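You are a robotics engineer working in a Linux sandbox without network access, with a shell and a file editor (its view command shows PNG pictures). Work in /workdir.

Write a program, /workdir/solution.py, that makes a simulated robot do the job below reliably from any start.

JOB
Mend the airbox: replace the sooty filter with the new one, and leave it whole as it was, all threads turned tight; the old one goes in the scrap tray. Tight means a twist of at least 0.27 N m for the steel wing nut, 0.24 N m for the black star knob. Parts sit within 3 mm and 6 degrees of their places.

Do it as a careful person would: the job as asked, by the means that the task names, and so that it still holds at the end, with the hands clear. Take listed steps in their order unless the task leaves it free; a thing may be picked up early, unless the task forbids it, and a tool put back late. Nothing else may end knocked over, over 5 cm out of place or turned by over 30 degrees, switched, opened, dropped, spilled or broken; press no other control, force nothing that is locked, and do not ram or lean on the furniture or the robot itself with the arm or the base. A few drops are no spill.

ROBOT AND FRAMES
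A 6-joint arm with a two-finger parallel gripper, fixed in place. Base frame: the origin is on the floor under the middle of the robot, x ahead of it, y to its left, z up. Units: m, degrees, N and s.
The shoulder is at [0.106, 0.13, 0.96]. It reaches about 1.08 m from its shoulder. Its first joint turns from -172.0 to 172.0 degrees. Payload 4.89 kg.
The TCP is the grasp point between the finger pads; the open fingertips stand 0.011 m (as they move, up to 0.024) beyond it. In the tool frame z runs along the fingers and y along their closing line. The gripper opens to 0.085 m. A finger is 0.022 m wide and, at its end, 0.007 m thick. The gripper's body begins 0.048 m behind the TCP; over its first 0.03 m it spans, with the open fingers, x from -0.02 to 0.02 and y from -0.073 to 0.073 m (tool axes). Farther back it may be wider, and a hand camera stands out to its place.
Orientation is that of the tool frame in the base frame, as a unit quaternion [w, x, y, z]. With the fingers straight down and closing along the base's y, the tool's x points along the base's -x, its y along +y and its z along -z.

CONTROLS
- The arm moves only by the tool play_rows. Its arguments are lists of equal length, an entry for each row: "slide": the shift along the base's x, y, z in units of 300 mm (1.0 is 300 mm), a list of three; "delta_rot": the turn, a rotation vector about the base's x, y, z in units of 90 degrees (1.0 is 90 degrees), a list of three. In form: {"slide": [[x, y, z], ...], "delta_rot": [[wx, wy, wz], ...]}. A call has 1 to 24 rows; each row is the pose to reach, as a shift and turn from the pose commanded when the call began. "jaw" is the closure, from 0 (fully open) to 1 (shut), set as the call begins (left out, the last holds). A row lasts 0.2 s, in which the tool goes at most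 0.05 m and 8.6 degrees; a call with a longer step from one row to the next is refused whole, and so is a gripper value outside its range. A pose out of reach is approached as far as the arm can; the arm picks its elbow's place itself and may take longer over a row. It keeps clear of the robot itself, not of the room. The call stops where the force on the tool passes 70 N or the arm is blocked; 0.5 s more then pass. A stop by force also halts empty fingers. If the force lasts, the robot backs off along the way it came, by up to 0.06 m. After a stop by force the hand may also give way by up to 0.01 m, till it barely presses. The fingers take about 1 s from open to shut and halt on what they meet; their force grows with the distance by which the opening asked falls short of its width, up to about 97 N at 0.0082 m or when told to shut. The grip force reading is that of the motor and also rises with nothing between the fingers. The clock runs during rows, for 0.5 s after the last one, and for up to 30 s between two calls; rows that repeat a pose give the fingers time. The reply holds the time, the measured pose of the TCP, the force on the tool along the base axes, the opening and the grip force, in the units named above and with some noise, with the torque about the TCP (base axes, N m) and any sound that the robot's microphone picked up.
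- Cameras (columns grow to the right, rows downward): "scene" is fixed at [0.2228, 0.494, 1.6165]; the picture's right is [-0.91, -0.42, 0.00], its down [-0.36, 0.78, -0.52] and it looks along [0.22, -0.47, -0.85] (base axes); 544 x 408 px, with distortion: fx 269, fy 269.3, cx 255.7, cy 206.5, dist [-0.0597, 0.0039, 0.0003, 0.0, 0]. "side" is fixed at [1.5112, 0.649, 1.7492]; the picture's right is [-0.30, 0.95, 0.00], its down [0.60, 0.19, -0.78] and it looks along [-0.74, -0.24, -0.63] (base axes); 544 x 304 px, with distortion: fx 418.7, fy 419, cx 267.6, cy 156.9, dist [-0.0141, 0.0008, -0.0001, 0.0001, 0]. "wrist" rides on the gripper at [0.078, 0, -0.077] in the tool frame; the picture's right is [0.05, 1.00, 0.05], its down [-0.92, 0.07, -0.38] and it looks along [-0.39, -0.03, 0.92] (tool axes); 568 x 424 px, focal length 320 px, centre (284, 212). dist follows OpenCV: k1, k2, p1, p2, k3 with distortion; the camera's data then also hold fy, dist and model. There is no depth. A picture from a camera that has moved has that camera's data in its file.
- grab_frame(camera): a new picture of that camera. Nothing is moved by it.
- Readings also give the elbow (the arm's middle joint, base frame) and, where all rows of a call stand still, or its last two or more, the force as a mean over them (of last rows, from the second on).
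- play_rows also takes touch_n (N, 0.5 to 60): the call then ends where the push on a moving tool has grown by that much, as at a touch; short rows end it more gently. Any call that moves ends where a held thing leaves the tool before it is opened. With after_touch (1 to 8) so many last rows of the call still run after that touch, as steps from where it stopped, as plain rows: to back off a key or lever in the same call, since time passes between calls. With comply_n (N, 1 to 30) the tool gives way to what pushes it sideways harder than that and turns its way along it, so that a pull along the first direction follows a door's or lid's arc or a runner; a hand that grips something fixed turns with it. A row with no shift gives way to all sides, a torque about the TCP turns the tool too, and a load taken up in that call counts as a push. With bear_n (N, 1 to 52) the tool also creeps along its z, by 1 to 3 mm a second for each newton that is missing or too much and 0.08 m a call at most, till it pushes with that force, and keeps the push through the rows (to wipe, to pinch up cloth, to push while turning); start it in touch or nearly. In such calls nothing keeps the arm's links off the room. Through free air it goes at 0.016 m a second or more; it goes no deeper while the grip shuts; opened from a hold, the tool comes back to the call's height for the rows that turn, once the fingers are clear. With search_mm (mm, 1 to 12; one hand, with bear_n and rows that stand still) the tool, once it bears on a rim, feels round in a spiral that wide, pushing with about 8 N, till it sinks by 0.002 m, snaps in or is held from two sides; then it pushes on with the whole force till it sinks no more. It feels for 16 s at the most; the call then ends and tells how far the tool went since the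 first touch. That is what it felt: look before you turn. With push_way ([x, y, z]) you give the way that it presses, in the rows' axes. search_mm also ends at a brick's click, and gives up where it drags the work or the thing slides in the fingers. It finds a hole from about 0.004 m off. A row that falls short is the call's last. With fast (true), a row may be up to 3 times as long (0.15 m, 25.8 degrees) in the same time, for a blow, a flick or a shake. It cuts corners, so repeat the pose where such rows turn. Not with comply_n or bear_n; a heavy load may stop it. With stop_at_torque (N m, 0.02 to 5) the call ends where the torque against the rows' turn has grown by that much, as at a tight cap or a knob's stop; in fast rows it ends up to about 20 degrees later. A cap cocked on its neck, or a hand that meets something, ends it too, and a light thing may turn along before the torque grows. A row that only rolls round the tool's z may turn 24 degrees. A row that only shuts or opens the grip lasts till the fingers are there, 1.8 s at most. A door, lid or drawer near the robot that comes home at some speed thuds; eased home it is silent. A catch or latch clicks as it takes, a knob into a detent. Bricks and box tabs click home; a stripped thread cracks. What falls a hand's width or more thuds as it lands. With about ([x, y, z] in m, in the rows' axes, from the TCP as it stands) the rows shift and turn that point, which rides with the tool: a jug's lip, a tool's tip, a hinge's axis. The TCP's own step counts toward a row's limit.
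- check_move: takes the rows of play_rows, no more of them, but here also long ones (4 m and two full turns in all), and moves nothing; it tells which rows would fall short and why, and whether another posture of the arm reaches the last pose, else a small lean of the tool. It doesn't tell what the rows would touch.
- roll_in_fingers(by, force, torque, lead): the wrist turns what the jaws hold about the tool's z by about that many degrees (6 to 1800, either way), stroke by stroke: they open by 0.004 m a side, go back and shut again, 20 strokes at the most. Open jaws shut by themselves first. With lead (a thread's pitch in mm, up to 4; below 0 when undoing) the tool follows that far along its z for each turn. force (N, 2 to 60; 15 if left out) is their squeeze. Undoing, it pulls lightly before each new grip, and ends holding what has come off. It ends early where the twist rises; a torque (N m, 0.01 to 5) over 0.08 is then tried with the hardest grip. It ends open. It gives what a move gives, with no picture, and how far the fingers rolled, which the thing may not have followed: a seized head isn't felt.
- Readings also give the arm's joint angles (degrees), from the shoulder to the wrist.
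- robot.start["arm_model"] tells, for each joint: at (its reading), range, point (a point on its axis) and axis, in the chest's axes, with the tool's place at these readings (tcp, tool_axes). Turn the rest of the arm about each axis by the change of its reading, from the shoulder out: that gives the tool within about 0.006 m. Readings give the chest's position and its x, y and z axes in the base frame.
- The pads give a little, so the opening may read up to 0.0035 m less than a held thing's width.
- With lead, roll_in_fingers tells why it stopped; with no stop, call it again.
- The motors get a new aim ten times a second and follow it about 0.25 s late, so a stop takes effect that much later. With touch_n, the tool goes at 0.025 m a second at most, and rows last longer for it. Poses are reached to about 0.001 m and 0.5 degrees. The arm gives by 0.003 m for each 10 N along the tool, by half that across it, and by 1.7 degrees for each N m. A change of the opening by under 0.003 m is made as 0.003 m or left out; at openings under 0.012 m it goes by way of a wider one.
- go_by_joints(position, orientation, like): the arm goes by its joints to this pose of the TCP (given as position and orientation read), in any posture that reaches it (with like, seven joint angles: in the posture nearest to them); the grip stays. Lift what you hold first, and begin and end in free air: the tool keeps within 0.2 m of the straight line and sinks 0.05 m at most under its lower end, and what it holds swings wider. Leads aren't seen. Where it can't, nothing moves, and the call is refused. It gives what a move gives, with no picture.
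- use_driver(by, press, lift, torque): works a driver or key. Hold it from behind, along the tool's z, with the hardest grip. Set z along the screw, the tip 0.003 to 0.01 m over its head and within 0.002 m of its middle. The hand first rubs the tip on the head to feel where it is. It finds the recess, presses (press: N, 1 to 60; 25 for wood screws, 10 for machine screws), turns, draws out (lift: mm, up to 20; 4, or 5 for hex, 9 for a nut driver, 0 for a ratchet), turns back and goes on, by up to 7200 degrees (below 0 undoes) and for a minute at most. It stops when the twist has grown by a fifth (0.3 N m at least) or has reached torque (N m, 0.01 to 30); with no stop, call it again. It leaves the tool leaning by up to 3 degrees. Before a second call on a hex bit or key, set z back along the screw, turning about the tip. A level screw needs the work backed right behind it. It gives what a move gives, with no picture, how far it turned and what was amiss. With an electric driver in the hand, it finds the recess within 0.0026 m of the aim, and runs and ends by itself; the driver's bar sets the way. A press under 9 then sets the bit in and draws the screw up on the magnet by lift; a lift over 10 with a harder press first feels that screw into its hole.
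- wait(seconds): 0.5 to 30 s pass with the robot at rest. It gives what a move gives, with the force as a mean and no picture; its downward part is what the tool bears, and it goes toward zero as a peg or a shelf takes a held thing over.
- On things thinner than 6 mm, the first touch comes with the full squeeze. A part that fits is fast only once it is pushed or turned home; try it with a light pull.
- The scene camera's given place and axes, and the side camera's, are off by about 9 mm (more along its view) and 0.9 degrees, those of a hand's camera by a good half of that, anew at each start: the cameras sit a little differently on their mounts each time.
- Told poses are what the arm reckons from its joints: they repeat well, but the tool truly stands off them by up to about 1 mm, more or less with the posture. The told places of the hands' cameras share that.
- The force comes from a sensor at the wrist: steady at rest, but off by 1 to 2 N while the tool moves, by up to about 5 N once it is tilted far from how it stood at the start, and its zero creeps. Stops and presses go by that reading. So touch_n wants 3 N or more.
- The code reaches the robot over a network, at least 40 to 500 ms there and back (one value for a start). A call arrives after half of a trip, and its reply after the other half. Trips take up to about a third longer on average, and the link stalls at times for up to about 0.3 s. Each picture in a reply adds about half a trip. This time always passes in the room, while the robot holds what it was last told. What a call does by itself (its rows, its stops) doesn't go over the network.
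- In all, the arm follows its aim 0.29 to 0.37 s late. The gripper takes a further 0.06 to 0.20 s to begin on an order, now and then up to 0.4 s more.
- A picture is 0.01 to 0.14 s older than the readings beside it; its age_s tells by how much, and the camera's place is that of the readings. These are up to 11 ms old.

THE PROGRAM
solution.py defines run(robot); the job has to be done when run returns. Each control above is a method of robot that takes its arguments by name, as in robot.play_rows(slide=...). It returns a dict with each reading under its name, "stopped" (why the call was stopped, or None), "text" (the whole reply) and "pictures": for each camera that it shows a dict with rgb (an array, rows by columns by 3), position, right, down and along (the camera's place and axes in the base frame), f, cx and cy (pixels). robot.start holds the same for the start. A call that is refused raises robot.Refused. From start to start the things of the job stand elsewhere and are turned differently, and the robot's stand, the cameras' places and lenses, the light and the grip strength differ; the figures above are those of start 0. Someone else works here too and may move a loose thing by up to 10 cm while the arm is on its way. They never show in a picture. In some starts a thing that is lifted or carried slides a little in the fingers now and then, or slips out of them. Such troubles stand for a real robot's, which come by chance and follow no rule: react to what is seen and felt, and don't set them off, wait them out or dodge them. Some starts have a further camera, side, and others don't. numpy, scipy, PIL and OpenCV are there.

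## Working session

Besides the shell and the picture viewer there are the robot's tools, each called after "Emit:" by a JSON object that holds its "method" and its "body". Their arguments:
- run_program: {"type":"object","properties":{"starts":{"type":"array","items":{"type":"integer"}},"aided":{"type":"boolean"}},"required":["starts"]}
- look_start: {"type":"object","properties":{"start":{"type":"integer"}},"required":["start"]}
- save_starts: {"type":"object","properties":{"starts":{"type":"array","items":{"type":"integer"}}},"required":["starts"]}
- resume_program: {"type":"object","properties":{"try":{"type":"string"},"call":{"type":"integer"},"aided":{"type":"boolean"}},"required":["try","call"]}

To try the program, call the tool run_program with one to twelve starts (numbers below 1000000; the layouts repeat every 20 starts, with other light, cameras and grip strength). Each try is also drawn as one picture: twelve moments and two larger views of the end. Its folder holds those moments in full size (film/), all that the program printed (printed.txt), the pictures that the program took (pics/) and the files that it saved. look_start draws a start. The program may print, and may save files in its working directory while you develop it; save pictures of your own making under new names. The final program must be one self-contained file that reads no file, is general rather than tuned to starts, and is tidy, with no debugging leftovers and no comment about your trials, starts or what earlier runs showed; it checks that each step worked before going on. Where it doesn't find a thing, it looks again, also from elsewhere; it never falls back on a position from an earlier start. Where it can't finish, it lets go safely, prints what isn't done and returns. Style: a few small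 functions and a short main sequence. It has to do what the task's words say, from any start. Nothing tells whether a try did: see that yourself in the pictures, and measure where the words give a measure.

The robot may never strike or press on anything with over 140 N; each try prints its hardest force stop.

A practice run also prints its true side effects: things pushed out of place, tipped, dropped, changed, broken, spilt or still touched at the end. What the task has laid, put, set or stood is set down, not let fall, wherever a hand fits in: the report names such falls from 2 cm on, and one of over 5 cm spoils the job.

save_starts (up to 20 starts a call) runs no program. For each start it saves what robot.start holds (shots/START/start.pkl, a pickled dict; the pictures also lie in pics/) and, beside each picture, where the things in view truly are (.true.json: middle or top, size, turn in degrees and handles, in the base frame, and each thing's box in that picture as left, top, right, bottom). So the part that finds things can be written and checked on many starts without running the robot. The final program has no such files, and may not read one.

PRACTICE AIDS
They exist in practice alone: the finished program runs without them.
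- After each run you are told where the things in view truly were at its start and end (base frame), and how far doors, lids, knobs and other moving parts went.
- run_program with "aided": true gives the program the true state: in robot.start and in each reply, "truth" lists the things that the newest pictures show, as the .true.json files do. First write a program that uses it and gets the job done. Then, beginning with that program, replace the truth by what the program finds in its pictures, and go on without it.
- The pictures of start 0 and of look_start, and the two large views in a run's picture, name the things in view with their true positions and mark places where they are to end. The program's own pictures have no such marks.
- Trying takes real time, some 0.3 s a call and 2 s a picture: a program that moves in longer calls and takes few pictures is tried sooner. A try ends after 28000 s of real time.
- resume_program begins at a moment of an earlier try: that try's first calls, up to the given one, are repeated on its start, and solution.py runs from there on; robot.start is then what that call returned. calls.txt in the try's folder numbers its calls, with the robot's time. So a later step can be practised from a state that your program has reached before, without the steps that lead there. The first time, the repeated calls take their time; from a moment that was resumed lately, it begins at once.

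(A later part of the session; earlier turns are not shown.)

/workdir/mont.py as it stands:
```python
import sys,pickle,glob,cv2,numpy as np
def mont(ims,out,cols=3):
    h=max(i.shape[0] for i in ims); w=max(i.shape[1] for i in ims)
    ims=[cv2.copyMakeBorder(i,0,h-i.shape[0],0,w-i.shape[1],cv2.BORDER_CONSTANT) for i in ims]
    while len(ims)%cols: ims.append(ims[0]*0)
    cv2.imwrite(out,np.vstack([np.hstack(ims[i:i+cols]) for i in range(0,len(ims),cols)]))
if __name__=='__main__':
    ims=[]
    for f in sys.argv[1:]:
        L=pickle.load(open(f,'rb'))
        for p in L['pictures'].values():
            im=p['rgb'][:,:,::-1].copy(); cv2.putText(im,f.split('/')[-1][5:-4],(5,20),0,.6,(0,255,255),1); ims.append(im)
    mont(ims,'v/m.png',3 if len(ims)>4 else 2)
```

View /workdir/v/m.png

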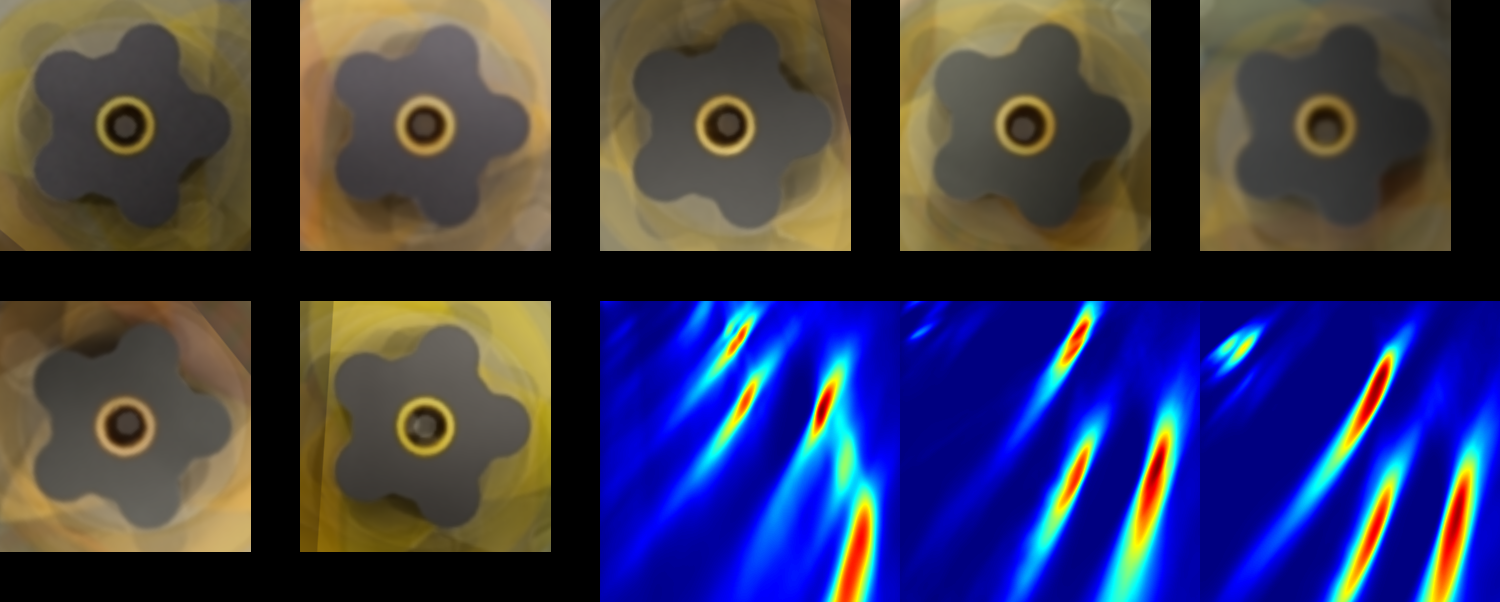

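```bash
cd /workdir && ls && cat p0_head.py p1_view.py dev.py
```

```text
__pycache__
crops.py
dev.py
e1.py
e2.py
e3.py
e4.py
e5.py
e6.py
e7.py
lib.py
lib2.py
mont.py
montage.py
mounts.pkl
p0_head.py
p1_view.py
pics
runs
shots
slides.py
solution.py
start0
t1.py
truths.py
v
"""Change the airbox filter: knob, hood, wing nut and old filter come off, then all is built up again.

Parts are found by fitting their outlines to wrist pictures; contacts and twists are felt at the wrist.
"""
import math
from dataclasses import dataclass
from itertools import product

import cv2
import numpy as np
from scipy import ndimage
from scipy.optimize import least_squares
from scipy.spatial.transform import Rotation

UP = np.array([0.0, 0.0, 1.0])


class Trouble(Exception):
    """A step that cannot be finished."""


def heading(degrees):
    angle = np.radians(degrees)
    return np.stack([np.cos(angle), np.sin(angle), 0 * angle], axis=-1)


def turn(vector):
    return Rotation.from_rotvec(np.array(vector, float), degrees=True)


def at_height(point, z):
    return np.array([point[0], point[1], z])


def apart(a, b):
    """Level distance between points."""
    return np.linalg.norm((np.asarray(a) - b)[..., :2], axis=-1)


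def nearest(angle, period, to):
    """The angle, shifted by whole periods to lie nearest to another."""
    return (angle - to + period / 2) % period - period / 2 + to


# ---------------------------------------------------------------- pictures

class View:
    """A picture with its camera; `mount` corrects the camera's told place and axes."""

    def __init__(self, picture, mount=np.zeros(6)):
        self.picture = picture
        self.focal, self.centre = picture["f"], np.array([picture["cx"], picture["cy"]])
        self.remount(mount)
        self.rgb = cv2.GaussianBlur(np.float32(picture["rgb"]), (0, 0), 0.7)
        self.du = cv2.Scharr(self.rgb, -1, 1, 0) / 32
        self.dv = cv2.Scharr(self.rgb, -1, 0, 1) / 32
        uu, uv, vv = (cv2.GaussianBlur((a * b).sum(2), (0, 0), 0.8)
                      for a, b in ((self.du, self.du), (self.du, self.dv), (self.dv, self.dv)))
        strength = uu + vv + 4 * np.median(uu + vv) + 6
        self.grain = np.dstack([(uu - vv) / strength, 2 * uv / strength])

    def remount(self, mount):
        axes = np.array([self.picture[key] for key in ("right", "down", "along")])
        self.eye = np.array(self.picture["position"]) + mount[:3] @ axes
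        self.axes = Rotation.from_rotvec(mount[3:]).as_matrix() @ axes

    def pixels(self, points):
        seen = (points - self.eye) @ self.axes.T
        return seen[..., :2] / np.maximum(seen[..., 2:], 1e-3) * self.focal + self.centre

    def ray(self, pixels):
        flat = (np.asarray(pixels) - self.centre) / self.focal
        return flat @ self.axes[:2] + self.axes[2]

    def on_level(self, pixels, z):
        ray = self.ray(pixels)
        return self.eye + ray * (z - self.eye[2]) / ray[..., 2:]

    def tinted(self, tint):
        """Mask of the strongly coloured pixels in a range of hues, with the colour cast taken out."""
        pale = self.rgb[self.rgb.min(2) >= 0.55 * self.rgb.max(2)].mean(0)
        hue, colour, light = cv2.split(cv2.cvtColor(self.rgb * (pale.mean() / pale), cv2.COLOR_RGB2HSV))
        first, last, least = tint
        return np.uint8(((hue - first) % 360 < last - first) & (colour > least) & (light > 35))


def sample(image, pixels, method=cv2.INTER_LINEAR):
    """Values of an image at a table of pixel positions; zero outside it."""
    return cv2.remap(image, np.float32(pixels), None, method)


@dataclass
class Pose:
    """The middle of a part's top, its lean about x and y, its turn, and the kit's width and height."""
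    values: np.ndarray

    top = property(lambda self: self.values[:3])
    lean = property(lambda self: math.hypot(*self.values[3:5]))
    yaw = property(lambda self: self.values[5])
    size = property(lambda self: self.values[6:])
    rotation = property(lambda self: turn([*self.values[3:5], 0]) * turn(self.yaw * UP))

    def moved(self, top, rotation=None):
        """The same part with its top elsewhere and, if given, in another attitude."""
        rotation = self.rotation if rotation is None else rotation
        lean = Rotation.align_vectors([rotation.apply(UP)], [UP])[0]
        yaw = (lean.inv() * rotation).as_rotvec(degrees=True)[2]
        return Pose(np.r_[top, lean.as_rotvec(degrees=True)[:2], yaw, self.size])

    def upright(self, top=None, yaw=None):
        return self.moved(self.top if top is None else top, turn((self.yaw if yaw is None else yaw) * UP))


def placed(outline, pose):
    """An outline's points and tangents in the base frame."""
    scaled = outline[:, :2] * pose.size[[0, 0, 1]] @ pose.rotation.as_matrix().T
    return scaled[:, 0] + pose.top, scaled[:, 1]


def facing(view, outline, pose):
    """The stretch of an outline that faces the camera, with its points and its normals in the picture."""
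    points, tangents = placed(outline, pose)
    shown = np.sum(pose.rotation.apply(outline[:, 2]) * (view.eye - points), axis=1) > 0
    along = (view.pixels(points + 0.01 * tangents) - view.pixels(points))[shown]
    normals = along[:, ::-1] * [1, -1] / (np.linalg.norm(along, axis=1, keepdims=True) + 1e-12)
    return outline[shown], points[shown], normals


def agreement(views, outline, pose, shifts=np.zeros((1, 3))):
    """How well the pictures' edges run along the outline, from about 0 to 1, for each shift of the part."""
    scores = []
    for view in views:
        _, points, normals = facing(view, outline, pose)
        grain = np.c_[normals[:, 0] ** 2 - normals[:, 1] ** 2, 2 * normals.prod(1)] / len(points)
        scores.append(np.concatenate([
            np.einsum("spk,pk->s", sample(view.grain, view.pixels(points + some[:, None])), grain)
            for some in np.array_split(shifts, 1 + len(shifts) // 4000)]))
    return np.mean(scores, axis=0)


def edges_near(view, outline, pose, span):
    """For each facing point of the outline, the clearest edge within `span` pixels across it."""
    outline, points, normals = facing(view, outline, pose)
    steps = np.arange(-span, span + 0.1, 0.2)
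    across = view.pixels(points)[:, None] + steps[:, None] * normals[:, None]
    slope = np.linalg.norm(sample(view.du, across, cv2.INTER_CUBIC) * normals[:, None, :1]
                           + sample(view.dv, across, cv2.INTER_CUBIC) * normals[:, None, 1:], axis=2)
    peaks = slope * (slope >= ndimage.maximum_filter1d(slope, 5, mode="constant", cval=1e9))
    best = np.argmax(peaks * np.exp(-1.5 * (steps / span) ** 2), axis=1)
    rows = np.arange(len(best))
    return outline, across[rows, best], normals * np.minimum(peaks[rows, best] / 8, 1)[:, None]


def fit(views, outline, pose, doubt):
    """Refine a pose on the pictures' edges; `doubt` tells how far each of its values may be off."""
    doubt, guess = np.array(doubt, float), pose.values
    change = np.zeros(len(guess))
    for span in (4, 3, 2, 2):
        found = [edges_near(view, outline, pose, span) for view in views]

        def misfit(trial):
            tried = Pose(guess + doubt * trial)
            return np.concatenate([trial * 0.5] + [
                np.sum((view.pixels(placed(shown, tried)[0]) - edges) * normals, axis=1)
                for view, (shown, edges, normals) in zip(views, found)])

        change = least_squares(misfit, change, loss="cauchy", f_scale=span / 4, max_nfev=12).x
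        pose = Pose(guess + doubt * change)
    return pose


def grid(reach, step, axes=np.eye(3)[:2]):
    """Shifts on a square grid in the plane of two axes."""
    line = np.arange(-reach, reach + step / 2, step)
    return np.stack(np.meshgrid(line, line), axis=-1) @ axes


def curve(points, faces=UP):
    """Outline samples (point, tangent, side from which it shows) between consecutive points."""
    points = np.asarray(points, float)
    faces = np.broadcast_to(faces, points.shape)
    return np.stack([(points[1:] + points[:-1]) / 2, np.diff(points, axis=0), faces[1:] + faces[:-1]], axis=1)


def circle(radius, depth, count, rise=None):
    """A level circle below a part's top; with `rise`, only its side towards the camera shows."""
    out = heading(np.linspace(0, 360, count + 1))
    return curve(radius * out - depth * UP, UP if rise is None else out + rise * UP)

import pickle,glob,sys
from mont import mont
for _f in sorted(glob.glob('/workdir/p[0-9]_*.py')): exec(open(_f).read())
RUNS=['runs/009_start0']+sorted(glob.glob('runs/013_*'))
def load(r,tag): return [pickle.load(open(f,'rb')) for f in sorted(glob.glob(f'{r}/snap*{tag}.pkl'))]
def thing(L,name): return [t for t in L['truth'] if name in t['name']][0]
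def draw(view,outline,pose,half=70,k=3,pts=True):
    c=view.pixels(placed(outline,pose)[0]); c=np.round((c.max(0)+c.min(0))/2)
    im=cv2.resize(cv2.getRectSubPix(view.picture['rgb'][:,:,::-1].copy(),(2*half+1,2*half+1),tuple(c)),None,fx=k,fy=k,interpolation=cv2.INTER_CUBIC)
    if pts:
        for p in view.pixels(facing(view,outline,pose)[1]): cv2.circle(im,tuple(np.int32(((p-c+half+.5)*k-.5)*16)),16,(255,255,0),-1,cv2.LINE_AA,4)
    return im
np.set_printoptions(suppress=True,linewidth=200,precision=2)
```

```bash
cd /workdir && cat lib.py e6.py t1.py mont.py truths.py; nproc; free -g
```

```text
import math, pickle
import numpy as np
import cv2
from scipy.spatial.transform import Rotation as Rot

DOWN = Rot.from_quat([0, 1, 0, 0])

def pose(yaw, pitch=0):
    return Rot.from_euler('z', yaw, degrees=True) * Rot.from_euler('y', pitch, degrees=True) * DOWN

class Arm:
    def __init__(s, robot):
        s.r = robot; s.last = robot.start; s.n = 0
        s.sync()
    def sync(s):
        s.p = s.pos; s.R = s.rot
    @property
    def pos(s): return np.array(s.last['position'])
    @property
    def rot(s):
        w, x, y, z = s.last['orientation']; return Rot.from_quat([x, y, z, w])
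    def call(s, name, show=False, **k):
        s.last = getattr(s.r, name)(**k)
        L = s.last
        if show: print('>>', name, {a: b for a, b in k.items() if a not in ('slide', 'delta_rot')}, ' | '.join(l for l in L['text'].split('\n') if not l.startswith(('chest', 'elbow','joint'))))
        return L
    def move(s, p=None, R=None, step=0.045, hold=0, show=False, **k):
        p = s.p if p is None else np.array(p, float); R = s.R if R is None else R
        while True:
            d = p - s.p; w = (R * s.R.inv()).as_rotvec(degrees=True)
            n = max(1, math.ceil(np.linalg.norm(d) / step), math.ceil(np.linalg.norm(w) / 8))
            m = min(n, 24 - hold)
            f = [(i + 1) / n for i in range(m)]; f += [f[-1]] * hold
            L = s.call('play_rows', show=show, slide=[(d * t / .3).tolist() for t in f], delta_rot=[(w * t / 90).tolist() for t in f], **k)
            if L['stopped']:
                print('stopped:', L['stopped'][:150]) if 'as much as was asked' not in L['stopped'] else 0; s.sync(); return L
            if 'out of reach' in L['text']: print('short', L['position'], s.p + d * f[-1]); s.sync(); return L
            s.p = s.p + d * f[-1]; s.R = Rot.from_rotvec(w * f[-1], degrees=True) * s.R
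            if m == n: return L
    def snap(s, tag, cam='wrist'):
        L = s.r.grab_frame(camera=cam)
        s.n += 1
        pickle.dump(L, open(f'snap_{s.n:02d}_{tag}.pkl', 'wb'))
        return L
def things(L): return {t['name']: t for t in (L['truth']['things'] if isinstance(L['truth'], dict) else L['truth'])}

def tr(L, *names):
    for n, t in things(L).items():
        if any(x in n for x in names): print('   T', n, t.get('centre'), t.get('size'), t.get('yaw'), t.get('tilt'), t.get('foot_top_z'), {a:b for a,b in t.items() if a not in ('name','centre','size','yaw','tilt','foot_top_z','box')})
def jaw(w): return float(np.clip(1 - w / .085, 0, 1))
LOG = []
def tip(w): return .024 - .013 * ((w - .012) / .073) ** 2
class A2(Arm):
    def call(s, name, show=False, **k):
        L = Arm.call(s, name, show=False, **k)
        LOG.append((s.tag, {a: b for a, b in k.items() if a not in ('slide', 'delta_rot')}, {a: b for a, b in L.items() if a != 'pictures'}))
        if show: print(s.tag, L['time_s'], L['position'], 'F', L.get('mean force', L['force']), 'M', L['moment'], L['opening'], L['finger_force'], (L['stopped'] or '')[:60], L.get('sound', ''))
        for key in L:
            if key not in ('stopped', 'text', 'time_s', 'position', 'orientation', 'force', 'moment', 'opening', 'finger_force', 'joint angles', 'elbow', 'chest position', 'chest axes', 'truth', 'pictures', 'mean force') and not key.startswith(('joints allow','stopped in')): print('  !!', s.tag, key, L[key])
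        s.T.update(things(L))
        return L
    def snap(s, tag, cam='wrist'):
        L = s.r.grab_frame(camera=cam); s.n += 1
        L['state'] = {a: b for a, b in s.last.items() if a != 'pictures'}
        pickle.dump(L, open(f'snap_{s.n:02d}_{tag}.pkl', 'wb')); s.T.update(things(L))
        return L
    @property
    def yaw(s):
        x = s.R.apply([-1, 0, 0]); j1 = s.last['joint angles'][0]
        return (math.degrees(math.atan2(x[1], x[0])) - j1 + 180) % 360 - 180 + j1
    def roll(s, to, dz=0, step=22.5, hold=0, show=False, **k):
        d = to - s.yaw; n = max(1, math.ceil(abs(d) / step))
        L = s.call('play_rows', show=show, slide=[[0, 0, 0]] * n + [[0, 0, dz / .3]] * hold, delta_rot=[[0, 0, d * (i + 1) / n / 90] for i in range(n)] + [[0, 0, d / 90]] * hold, **k)
        if L['stopped']: s.R = s.rot; s.R = pose(s.yaw)
        else: s.R = pose(to); s.p = s.p + [0, 0, dz * (hold > 0)]
        return L
    def go(s, xy, z, yaw=None, lean=0, **k):
        if yaw is not None and abs(yaw - s.yaw) > 20 and s.R.apply([0, 0, 1])[2] < -.9995: s.roll(yaw)
        return s.move([xy[0], xy[1], z], None if yaw is None else pose(yaw, -lean), **k)
    def F(s): return np.array(s.last.get('mean force', s.last['force']))
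    def inhand(s, name):
        t = s.T[name]; print('   inhand', s.tag, name, (s.rot.inv().apply(np.array(t['centre']) - s.pos) * 1000).round(1), 'tilt', t['tilt'], 'dyaw', round(t['yaw'] - s.yaw), s.last['opening'], s.last['finger_force'])
        if s.last['finger_force'] < 3:
            print('LOST', name); s.call('wait', seconds=2); s.go(s.p, s.p[2] + .03, jaw=0); s.snap('lost'); s.snap('lost', 'scene'); print(s.T[name]); raise Exception('lost')

def need(p, z):
    r = math.sqrt((p[0] - .06) ** 2 + p[1] ** 2 - .134 ** 2)
    for l in range(0, 40, 3):
        c, s = math.cos(math.radians(l)), math.sin(math.radians(l))
        if math.hypot(r - .1 * c - .242 * s, z + .242 * c - .1 * s - .96) < .805: break
    return l
def azim(p): return math.degrees(math.atan2(p[1], p[0] - .06))

def unscrew(a, name, axis, w, period, stroke, pitch):
    t = a.T[name]; a.tag = 'undo ' + name
    j1 = a.last['joint angles'][0]; hi = j1 + stroke / 2
    z = t['foot_top_z'][0] + .002 + tip(w); ang = t['yaw'] + (90 if period == 180 else 0)
    total = 0
    for i in range(24):
        lo = hi - stroke - 1 + (ang - (hi - stroke - 1)) % period
        if i == 0:
            a.go(axis, z + .04, lo, jaw=jaw(w + .014))
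        else: a.roll(lo)
        a.go(axis, z, hold=3); f0 = a.F()
        a.move(jaw=1); f1 = a.F()
        a.roll(hi, dz=.003 + pitch * (hi - lo) / 360, hold=5); f2 = a.F()
        print(a.tag, i, a.last['time_s'], round(lo), 'grip', (f1 - f0).round(1), 'pull', (f2 - f0).round(1), a.last['opening'], a.last['finger_force'])
        z += pitch * (hi - lo) / 360; ang = hi
        if (f2 - f0)[2] > -2.5:
            a.snap(name.split()[-1] + '_free'); print('FREE', name, total, a.T[name]['foot_top_z'], t['foot_top_z']); return total
        total += hi - lo
        a.move(jaw=jaw(w + .012))

def screw(a, name, axis, w, stroke, pitch, seat, total):
    a.tag = 'screw ' + name
    hi = a.yaw; lo = hi - stroke
    z = a.p[2]; done = 0
    for i in range(20):
        a.move(jaw=jaw(w - .006))
        if a.last['finger_force'] < 5 or a.last['opening'] < w - .003: raise Exception('no grip')
        if i < 2: a.move(a.p - [0, 0, .001])
        if done + stroke < total - 300: L = a.roll(lo, stop_at_torque=.15)
        else:
            for q in (2, 1, 0):
                L = a.roll(lo + q * stroke / 3, step=5, stop_at_torque=.08)
                if L['stopped']: break
        done += hi - a.yaw
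        print(a.tag, i, a.last['time_s'], round(done), round(total), a.F(), L['moment'], a.last['opening'], L['stopped'])
        z = seat + max(0, total - done) / 360 * pitch + .002 + tip(w)
        a.move(jaw=jaw(w + .012))
        if L['stopped']:
            a.go(axis, z, a.yaw + (10 if stroke == 180 else 0), hold=2); m0 = a.last['moment'][2]
            a.move(jaw=1); print('TIGHT', name, m0, a.last['moment'][2], a.last['opening'], end=': ')
            for j in range(24):
                a.roll(a.yaw - 2, step=1)
                print(round(a.last['moment'][2] - m0, 2), end=' ')
                if a.last['moment'][2] - m0 > .38: break
            print(a.last['opening'])
            a.move(jaw=jaw(w + .012)); return
        a.roll(hi); a.go(axis, z)

def lay(a, name, spot, table, hang, w, yaw, high, lean=0):
    a.tag = 'lay ' + name; n = name.split()[-1]
    a.go(a.p, high, step=.02); a.snap(n + '_held'); a.inhand(name)
    a.go(a.p, high, yaw, lean); high = high if not lean else table + .16; a.go((a.p + spot) / 2, a.p[2]); a.go(spot, high); a.go(spot, table + hang + .015); a.snap(n + '_held2'); a.inhand(name)
    a.go(spot, table + hang - .01, touch_n=4, step=.002, show=True)
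    a.move(jaw=jaw(min(.085, w + .02)))
    a.go(spot, a.p[2] + .045); a.move(jaw=0); a.snap(n + '_laid')
    a.go(spot, high)

def pick(a, name, w, depth, yaw, high):
    lean = 0; high0 = high; p0 = a.p
    if need(a.T[name]['centre'], high): high = a.T[name]['centre'][2] + .13; lean = need(a.T[name]['centre'], high) + 3; yaw = azim(a.T[name]['centre']); a.go((p0 + a.T[name]['centre']) / 2, p0[2], yaw, lean)
    a.tag = 'pick ' + name; n = name.split()[-1]
    c = a.T[name]['centre']; a.go(c, high, yaw, lean, jaw=0); a.snap(n + '_far')
    for i in range(3):
        c = a.T[name]['centre']; top = a.T[name]['foot_top_z'][1]
        a.go(c, top + .04); a.snap(n + '_near')
        if np.linalg.norm(np.array(c) - a.T[name]['centre']) < .002: break
        print('  MOVED', name, c, a.T[name])
    a.go(c, top - depth + tip(w), jaw=jaw(min(.085, w + .02)), touch_n=6, step=.005)
    a.move(jaw=jaw(w - .005), show=True); a.snap(n + '_grip'); a.inhand(name)
    a.go(c, high); a.snap(n + '_up'); a.inhand(name)
    if lean: a.go((p0 + c) / 2, high0)

def seat(a, name, axis, z, lim):
    xy = axis + a.pos - a.T[name]['centre']; a.go(xy, a.p[2])
    a.go(xy, z, touch_n=5, step=.004, show=True); print('SEAT', name, round(a.p[2] - z, 4))
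    if a.p[2] - z > lim:
        L = a.move(hold=3, bear_n=8, search_mm=4, show=True); a.sync(); print('SEAT2', name, round(a.p[2] - z, 4))

def main(a):
    T = a.T; a.tag = 'survey'
    K, H = T['black star knob'], T['yellow airbox hood']
    axis = np.array(K['centre']); yaw = H['yaw'] + 90; top = K['foot_top_z'][1]; table = T['new filter']['foot_top_z'][0]
    D, h = H['size'][1:]; base, htop = H['foot_top_z']
    v = np.array([math.cos(math.radians(yaw)), math.sin(math.radians(yaw)), 0]); u = np.array([v[1], -v[0], 0])
    az = math.degrees(math.atan2(axis[1], axis[0])); out = np.array([math.cos(math.radians(az)), math.sin(math.radians(az)), 0])
    zs = a.p[2] + .05
    a.go(a.p, zs)
    side = np.array([-out[1], out[0], 0])
    a.move([*(axis - .14 * out + .03 * side)[:2], zs], pose(az)); a.snap('survey')
    a.move([*(axis - .14 * out - .12 * side)[:2], zs], pose(az)); a.snap('survey')
    a.move([*(axis - .05 * out - .08 * side)[:2], top + .2], pose(az, 15)); a.snap('survey')
    a.move([*axis[:2], top + .14], pose(az)); a.snap('cal')
    a.go(axis, top + .04, az - 110); a.snap('cal')
    a.go(axis, top + .04, az + 110); a.snap('cal')
    a.go(axis, top + .04, az); a.snap('cal')
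    a.move([*axis[:2], top + .04], pose(az, 25)); a.snap('cal')
    a.move([*(axis + .07 * out)[:2], top + .04], pose(az)); a.snap('cal')
    obst = [(np.array(T['new filter']['centre']), .035), (np.array(T['scrap']['top']), .09), (axis + .03 * v, .11)]
    spots = []
    for r in (.04, .02, .02):
        c = [axis + x * u + y * v for x in np.arange(-.2, .15, .01) for y in np.arange(-.17, .05, .01)]
        s = max(c, key=lambda p: min(.085, min(np.linalg.norm((p - o)[:2]) - q for o, q in obst)) - .05 * np.linalg.norm(p - axis))
        spots.append(s); obst.append((s, r))
    sh, sk, sn = spots
    wk, wn, wh, wf = .377 * D, .442 * D, .588 * D, .715 * D
    high = top + .06; vhigh = top + h + .02
    nk = unscrew(a, 'black star knob', axis, wk, 36, 252, .001)
    lay(a, 'black star knob', sk, table, tip(wk) + .002, wk, yaw, high)
    a.tag = 'hood off'; a.go(axis, high, yaw); a.go(axis, htop + .04); a.snap('hood_on')
    a.go(axis, htop - .23 * h + tip(wh), jaw=jaw(wh + .02)); a.move(jaw=jaw(wh - .005), show=True); a.snap('hood_grip0')
    lay(a, 'yellow airbox hood', sh, table, tip(wh) + .77 * h, wh, yaw, vhigh)
    a.go(axis, vhigh); a.go(axis, top + .02); a.snap('nut_on'); a.roll(yaw - 90); a.snap('nut_on')
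    ftop = T['sooty filter']['foot_top_z'][1]; print(T['steel wing nut'], D, h)
    nn = unscrew(a, 'steel wing nut', axis, wn, 180, 180, .00125)
    lay(a, 'steel wing nut', sn, table, tip(wn) + .002, wn, yaw, high)
    a.tag = 'old off'; a.go(axis, high, yaw); a.go(axis, top + .02); a.snap('old_on')
    fd = min(.022, tip(wf) + .045 - .54 * h); S = T['scrap']['top']; lean = need(S, table + .16) + 3 if need(S, vhigh) else 0
    ty = T['scrap']['yaw']; ty = (ty - az + 90) % 180 - 90 + az
    if lean: ty = azim(S); a.go(axis, top + .02, yaw, lean)
    a.go(axis, ftop - fd + tip(wf), touch_n=8, step=.005); a.move(jaw=jaw(wf - .005), show=True); a.snap('old_grip')
    lay(a, 'sooty filter', T['scrap']['top'], table + .004, tip(wf) + .605 * h - fd, wf, ty, vhigh - .03, lean)
    a.go((axis + a.p) / 2, high); a.go(axis, high, yaw); a.go(axis, top + .02); a.snap('bare'); a.go(axis, high)
    pick(a, 'new filter', wf, fd, yaw, vhigh - .03)
    a.tag = 'new on'; a.go(axis, a.p[2]); a.move(R=Rot.from_euler('z', yaw - a.yaw, degrees=True) * a.R); a.snap('filter_over'); a.inhand('new filter')
    a.go(axis, ftop - fd - .005 + tip(wf), touch_n=8, step=.005, show=True); a.snap('filter_seated'); a.move(jaw=0); a.go(axis, top + .02); a.go(axis, top + .02, yaw); a.snap('new_on'); print(T['new filter']); a.go(axis, high)
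    pick(a, 'steel wing nut', wn, .2 * h - .0015, yaw, high)
    a.tag = 'nut on'; a.go(axis, high); hi = a.last['joint angles'][0] + 126; a.roll(hi - 36); a.snap('nut_over'); a.inhand('steel wing nut')
    seat(a, 'steel wing nut', axis, ftop + tip(wn), .02); a.snap('nut_seated')
    screw(a, 'steel wing nut', axis, wn, 180, .00125, ftop, nn)
    a.go(axis, top + .02); a.roll(yaw); a.snap('nut_done'); a.go(axis, high)
    pick(a, 'yellow airbox hood', wh, .23 * h, yaw, vhigh)
    a.tag = 'hood on'; a.go(axis, vhigh); a.snap('hood_over'); a.inhand('yellow airbox hood')
    a.go(axis, htop - .23 * h + tip(wh) - .006, touch_n=8, step=.005, show=True); a.snap('hood_seated'); a.move(jaw=0); a.go(axis, htop + .04); a.snap('hood_done'); print(T['yellow airbox hood']); a.go(axis, high)
    pick(a, 'black star knob', wk, .21 * h - .0015, yaw, high)
    a.tag = 'knob on'; a.go(axis, high); a.roll(hi); a.snap('knob_over'); a.inhand('black star knob')
    seat(a, 'black star knob', axis, htop + tip(wk), .009); a.snap('knob_seated')
    screw(a, 'black star knob', axis, wk, 252, .001, htop, nk)
    a.go(axis, top + .04); a.snap('done')

def run(robot):
    a = A2(robot); a.T = things(robot.start)
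    try: main(a)
    finally: pickle.dump(LOG, open('log.pkl', 'wb'))
from dev import *
RING=np.concatenate([circle(.06,0,24),circle(.039,0,12)])
M={}; ims=[]
for r in RUNS:
    Ls=load(r,'cal'); K=thing(Ls[0],'knob'); Hd=thing(Ls[0],'hood'); D,H=Hd['size'][1:]
    top=np.r_[K['centre'][:2],K['foot_top_z'][1]]; V=[View(L['pictures']['wrist']) for L in Ls]; px=[]
    for v in V:
        p=Pose(np.r_[top,0,0,K['yaw'],D,H]); sh=grid(.012,.0004).reshape(-1,3); s=agreement([v],RING,p,sh)
        p=fit([v],RING[:24],p.moved(top+sh[s.argmax()]),[.003,.003,0,0,0,0,.02,0]); px.append(v.pixels(p.top))
    def res(q):
        for v in V: v.remount(q[:6])
        return np.concatenate([v.pixels(q[6:])-u for v,u in zip(V,px)]+[q[:3]/.005*.2,q[3:6]/.01*.2])
    o=least_squares(res,np.r_[np.zeros(6),top],x_scale=.001); q=o.x; res(q)
    p=Pose(np.r_[q[6:],0,0,K['yaw'],D,H])
    ro=fit(V,RING[:24],p,[0,0,0,0,0,0,.02,0]).size[0]*.06/D; ri=fit(V,RING[24:],p,[0,0,0,0,0,0,.02,0]).size[0]*.039/D
    print(r,q[:3]*1000,np.degrees(q[3:6]),'err',(q[6:]-top)*1000,'res',np.abs(o.fun[:12]).reshape(-1,2).max(1),round(ro,4),round(ri,4))
    M[r]=(q[:6],p)
    g=grid(.25*D,D/500)@turn(K['yaw']*UP).as_matrix().T+p.top
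    ims.append(np.uint8(np.mean([sample(v.rgb,v.pixels(g)) for v in V[1:]],0))[:251,:251,::-1])
pickle.dump({r:(m,p.values) for r,(m,p) in M.items()},open('mounts.pkl','wb'))
# (radius, depth) maps of circle agreement
def rzmap(name,tags,own):
    acc=0
    for r in RUNS:
        m,p=M[r]; D,H=p.size
        for tag in tags:
            for L in load(r,tag):
                v=View(L['pictures']['wrist'],m); t=thing(L,name); K=thing(load(r,'04_cal')[0],'knob')
                top=at_height(p.top,t['foot_top_z'][1]+p.top[2]-K['foot_top_z'][1])
                e=v.eye-top; a0=math.degrees(math.atan2(e[1],e[0]))
                rr,zz=np.meshgrid(np.arange(0,.6,.002),np.arange(-.1,1.1,.004))
                for a in np.arange(-60,61,10):
                    P=top+rr[...,None]*D*heading(a0+a)-zz[...,None]*H*UP; u=v.pixels(P); al=v.pixels(P+1e-4*heading(a0+a+90))-u; al/=np.linalg.norm(al,axis=2,keepdims=True)
                    g=sample(v.grain,u); acc=acc-(g[...,0]*(al[...,0]**2-al[...,1]**2)+g[...,1]*2*al.prod(2))
    acc/=acc.max(); pk=(acc==ndimage.maximum_filter(acc,15))&(acc>.45)
    print(name,[(round(j*.002,3),round(i*.004-.1,3),round(float(acc[i,j]),2)) for i,j in np.argwhere(pk).tolist()])
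    return cv2.applyColorMap(np.uint8(np.clip(acc,0,1)**2*255),cv2.COLORMAP_JET)
ims+= [rzmap('hood',['cal','hood_on','hood_done'],0),rzmap('sooty',['nut_on','old_on','old_grip'],0),rzmap('nut',['nut_on','nut_done'],0)]
mont(ims,'v/m.png',5)
import sys,pickle,glob,cv2,numpy as np
def mont(ims,out,cols=3):
    h=max(i.shape[0] for i in ims); w=max(i.shape[1] for i in ims)
    ims=[cv2.copyMakeBorder(i,0,h-i.shape[0],0,w-i.shape[1],cv2.BORDER_CONSTANT) for i in ims]
    while len(ims)%cols: ims.append(ims[0]*0)
    cv2.imwrite(out,np.vstack([np.hstack(ims[i:i+cols]) for i in range(0,len(ims),cols)]))
if __name__=='__main__':
    ims=[]
    for f in sys.argv[1:]:
        L=pickle.load(open(f,'rb'))
        for p in L['pictures'].values():
            im=p['rgb'][:,:,::-1].copy(); cv2.putText(im,f.split('/')[-1][5:-4],(5,20),0,.6,(0,255,255),1); ims.append(im)
    mont(ims,'v/m.png',3 if len(ims)>4 else 2)
import json,glob,numpy as np
def truth(s):
    T={}
    for f in glob.glob(f'shots/{s}/pics/*.true.json'):
        for t in json.load(open(f))['things']:
            T.setdefault(t['name'],t)
    return T
if __name__=='__main__':
  for s in range(20):
    print(s, ' | '.join(f"{n.split()[-1]} {t.get('centre',t.get('top'))} {t.get('size',t)} {t.get('yaw')}" for n,t in truth(s).items()).replace(', ',','))
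2
               total        used        free      shared  buff/cache   available
Mem:               3           0           3           0           0           3
Swap:              0           0           0
```

```bash
cd /workdir && python3 mont.py runs/013_start2/snap_0[1-9]*.pkl && cp v/m.png v/a.png && ls runs/013_start2 && python3 mont.py runs/013_start2/snap_*knob_{far,near,grip,up,over,seated}.pkl runs/013_start2/snap_*nut_{near,up,over}.pkl && cp v/m.png v/b.png
```

```text
calls.txt
film
film.png
log.pkl
pics
printed.txt
snap_01_survey.pkl
snap_02_survey.pkl
snap_03_survey.pkl
snap_04_cal.pkl
snap_05_cal.pkl
snap_06_cal.pkl
snap_07_cal.pkl
snap_08_cal.pkl
snap_09_cal.pkl
snap_10_knob_free.pkl
snap_11_knob_held.pkl
snap_12_knob_held2.pkl
snap_13_knob_laid.pkl
snap_14_hood_on.pkl
snap_15_hood_grip0.pkl
snap_16_hood_held.pkl
snap_17_hood_held2.pkl
snap_18_hood_laid.pkl
snap_19_nut_on.pkl
snap_20_nut_on.pkl
snap_21_nut_free.pkl
snap_22_nut_held.pkl
snap_23_nut_held2.pkl
snap_24_nut_laid.pkl
snap_25_old_on.pkl
snap_26_old_grip.pkl
snap_27_filter_held.pkl
snap_28_filter_held2.pkl
snap_29_filter_laid.pkl
snap_30_bare.pkl
snap_31_filter_far.pkl
snap_32_filter_near.pkl
snap_33_filter_grip.pkl
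snap_34_filter_up.pkl
snap_35_filter_over.pkl
snap_36_filter_seated.pkl
snap_37_new_on.pkl
snap_38_nut_far.pkl
snap_39_nut_near.pkl
snap_40_nut_grip.pkl
snap_41_nut_up.pkl
snap_42_nut_over.pkl
snap_43_nut_seated.pkl
snap_44_nut_done.pkl
snap_45_hood_far.pkl
snap_46_hood_near.pkl
snap_47_hood_grip.pkl
snap_48_hood_up.pkl
snap_49_hood_over.pkl
snap_50_hood_seated.pkl
snap_51_hood_done.pkl
snap_52_knob_far.pkl
snap_53_knob_near.pkl
snap_54_knob_grip.pkl
snap_55_knob_up.pkl
snap_56_knob_over.pkl
snap_57_knob_seated.pkl
snap_58_done.pkl
solution.py
```

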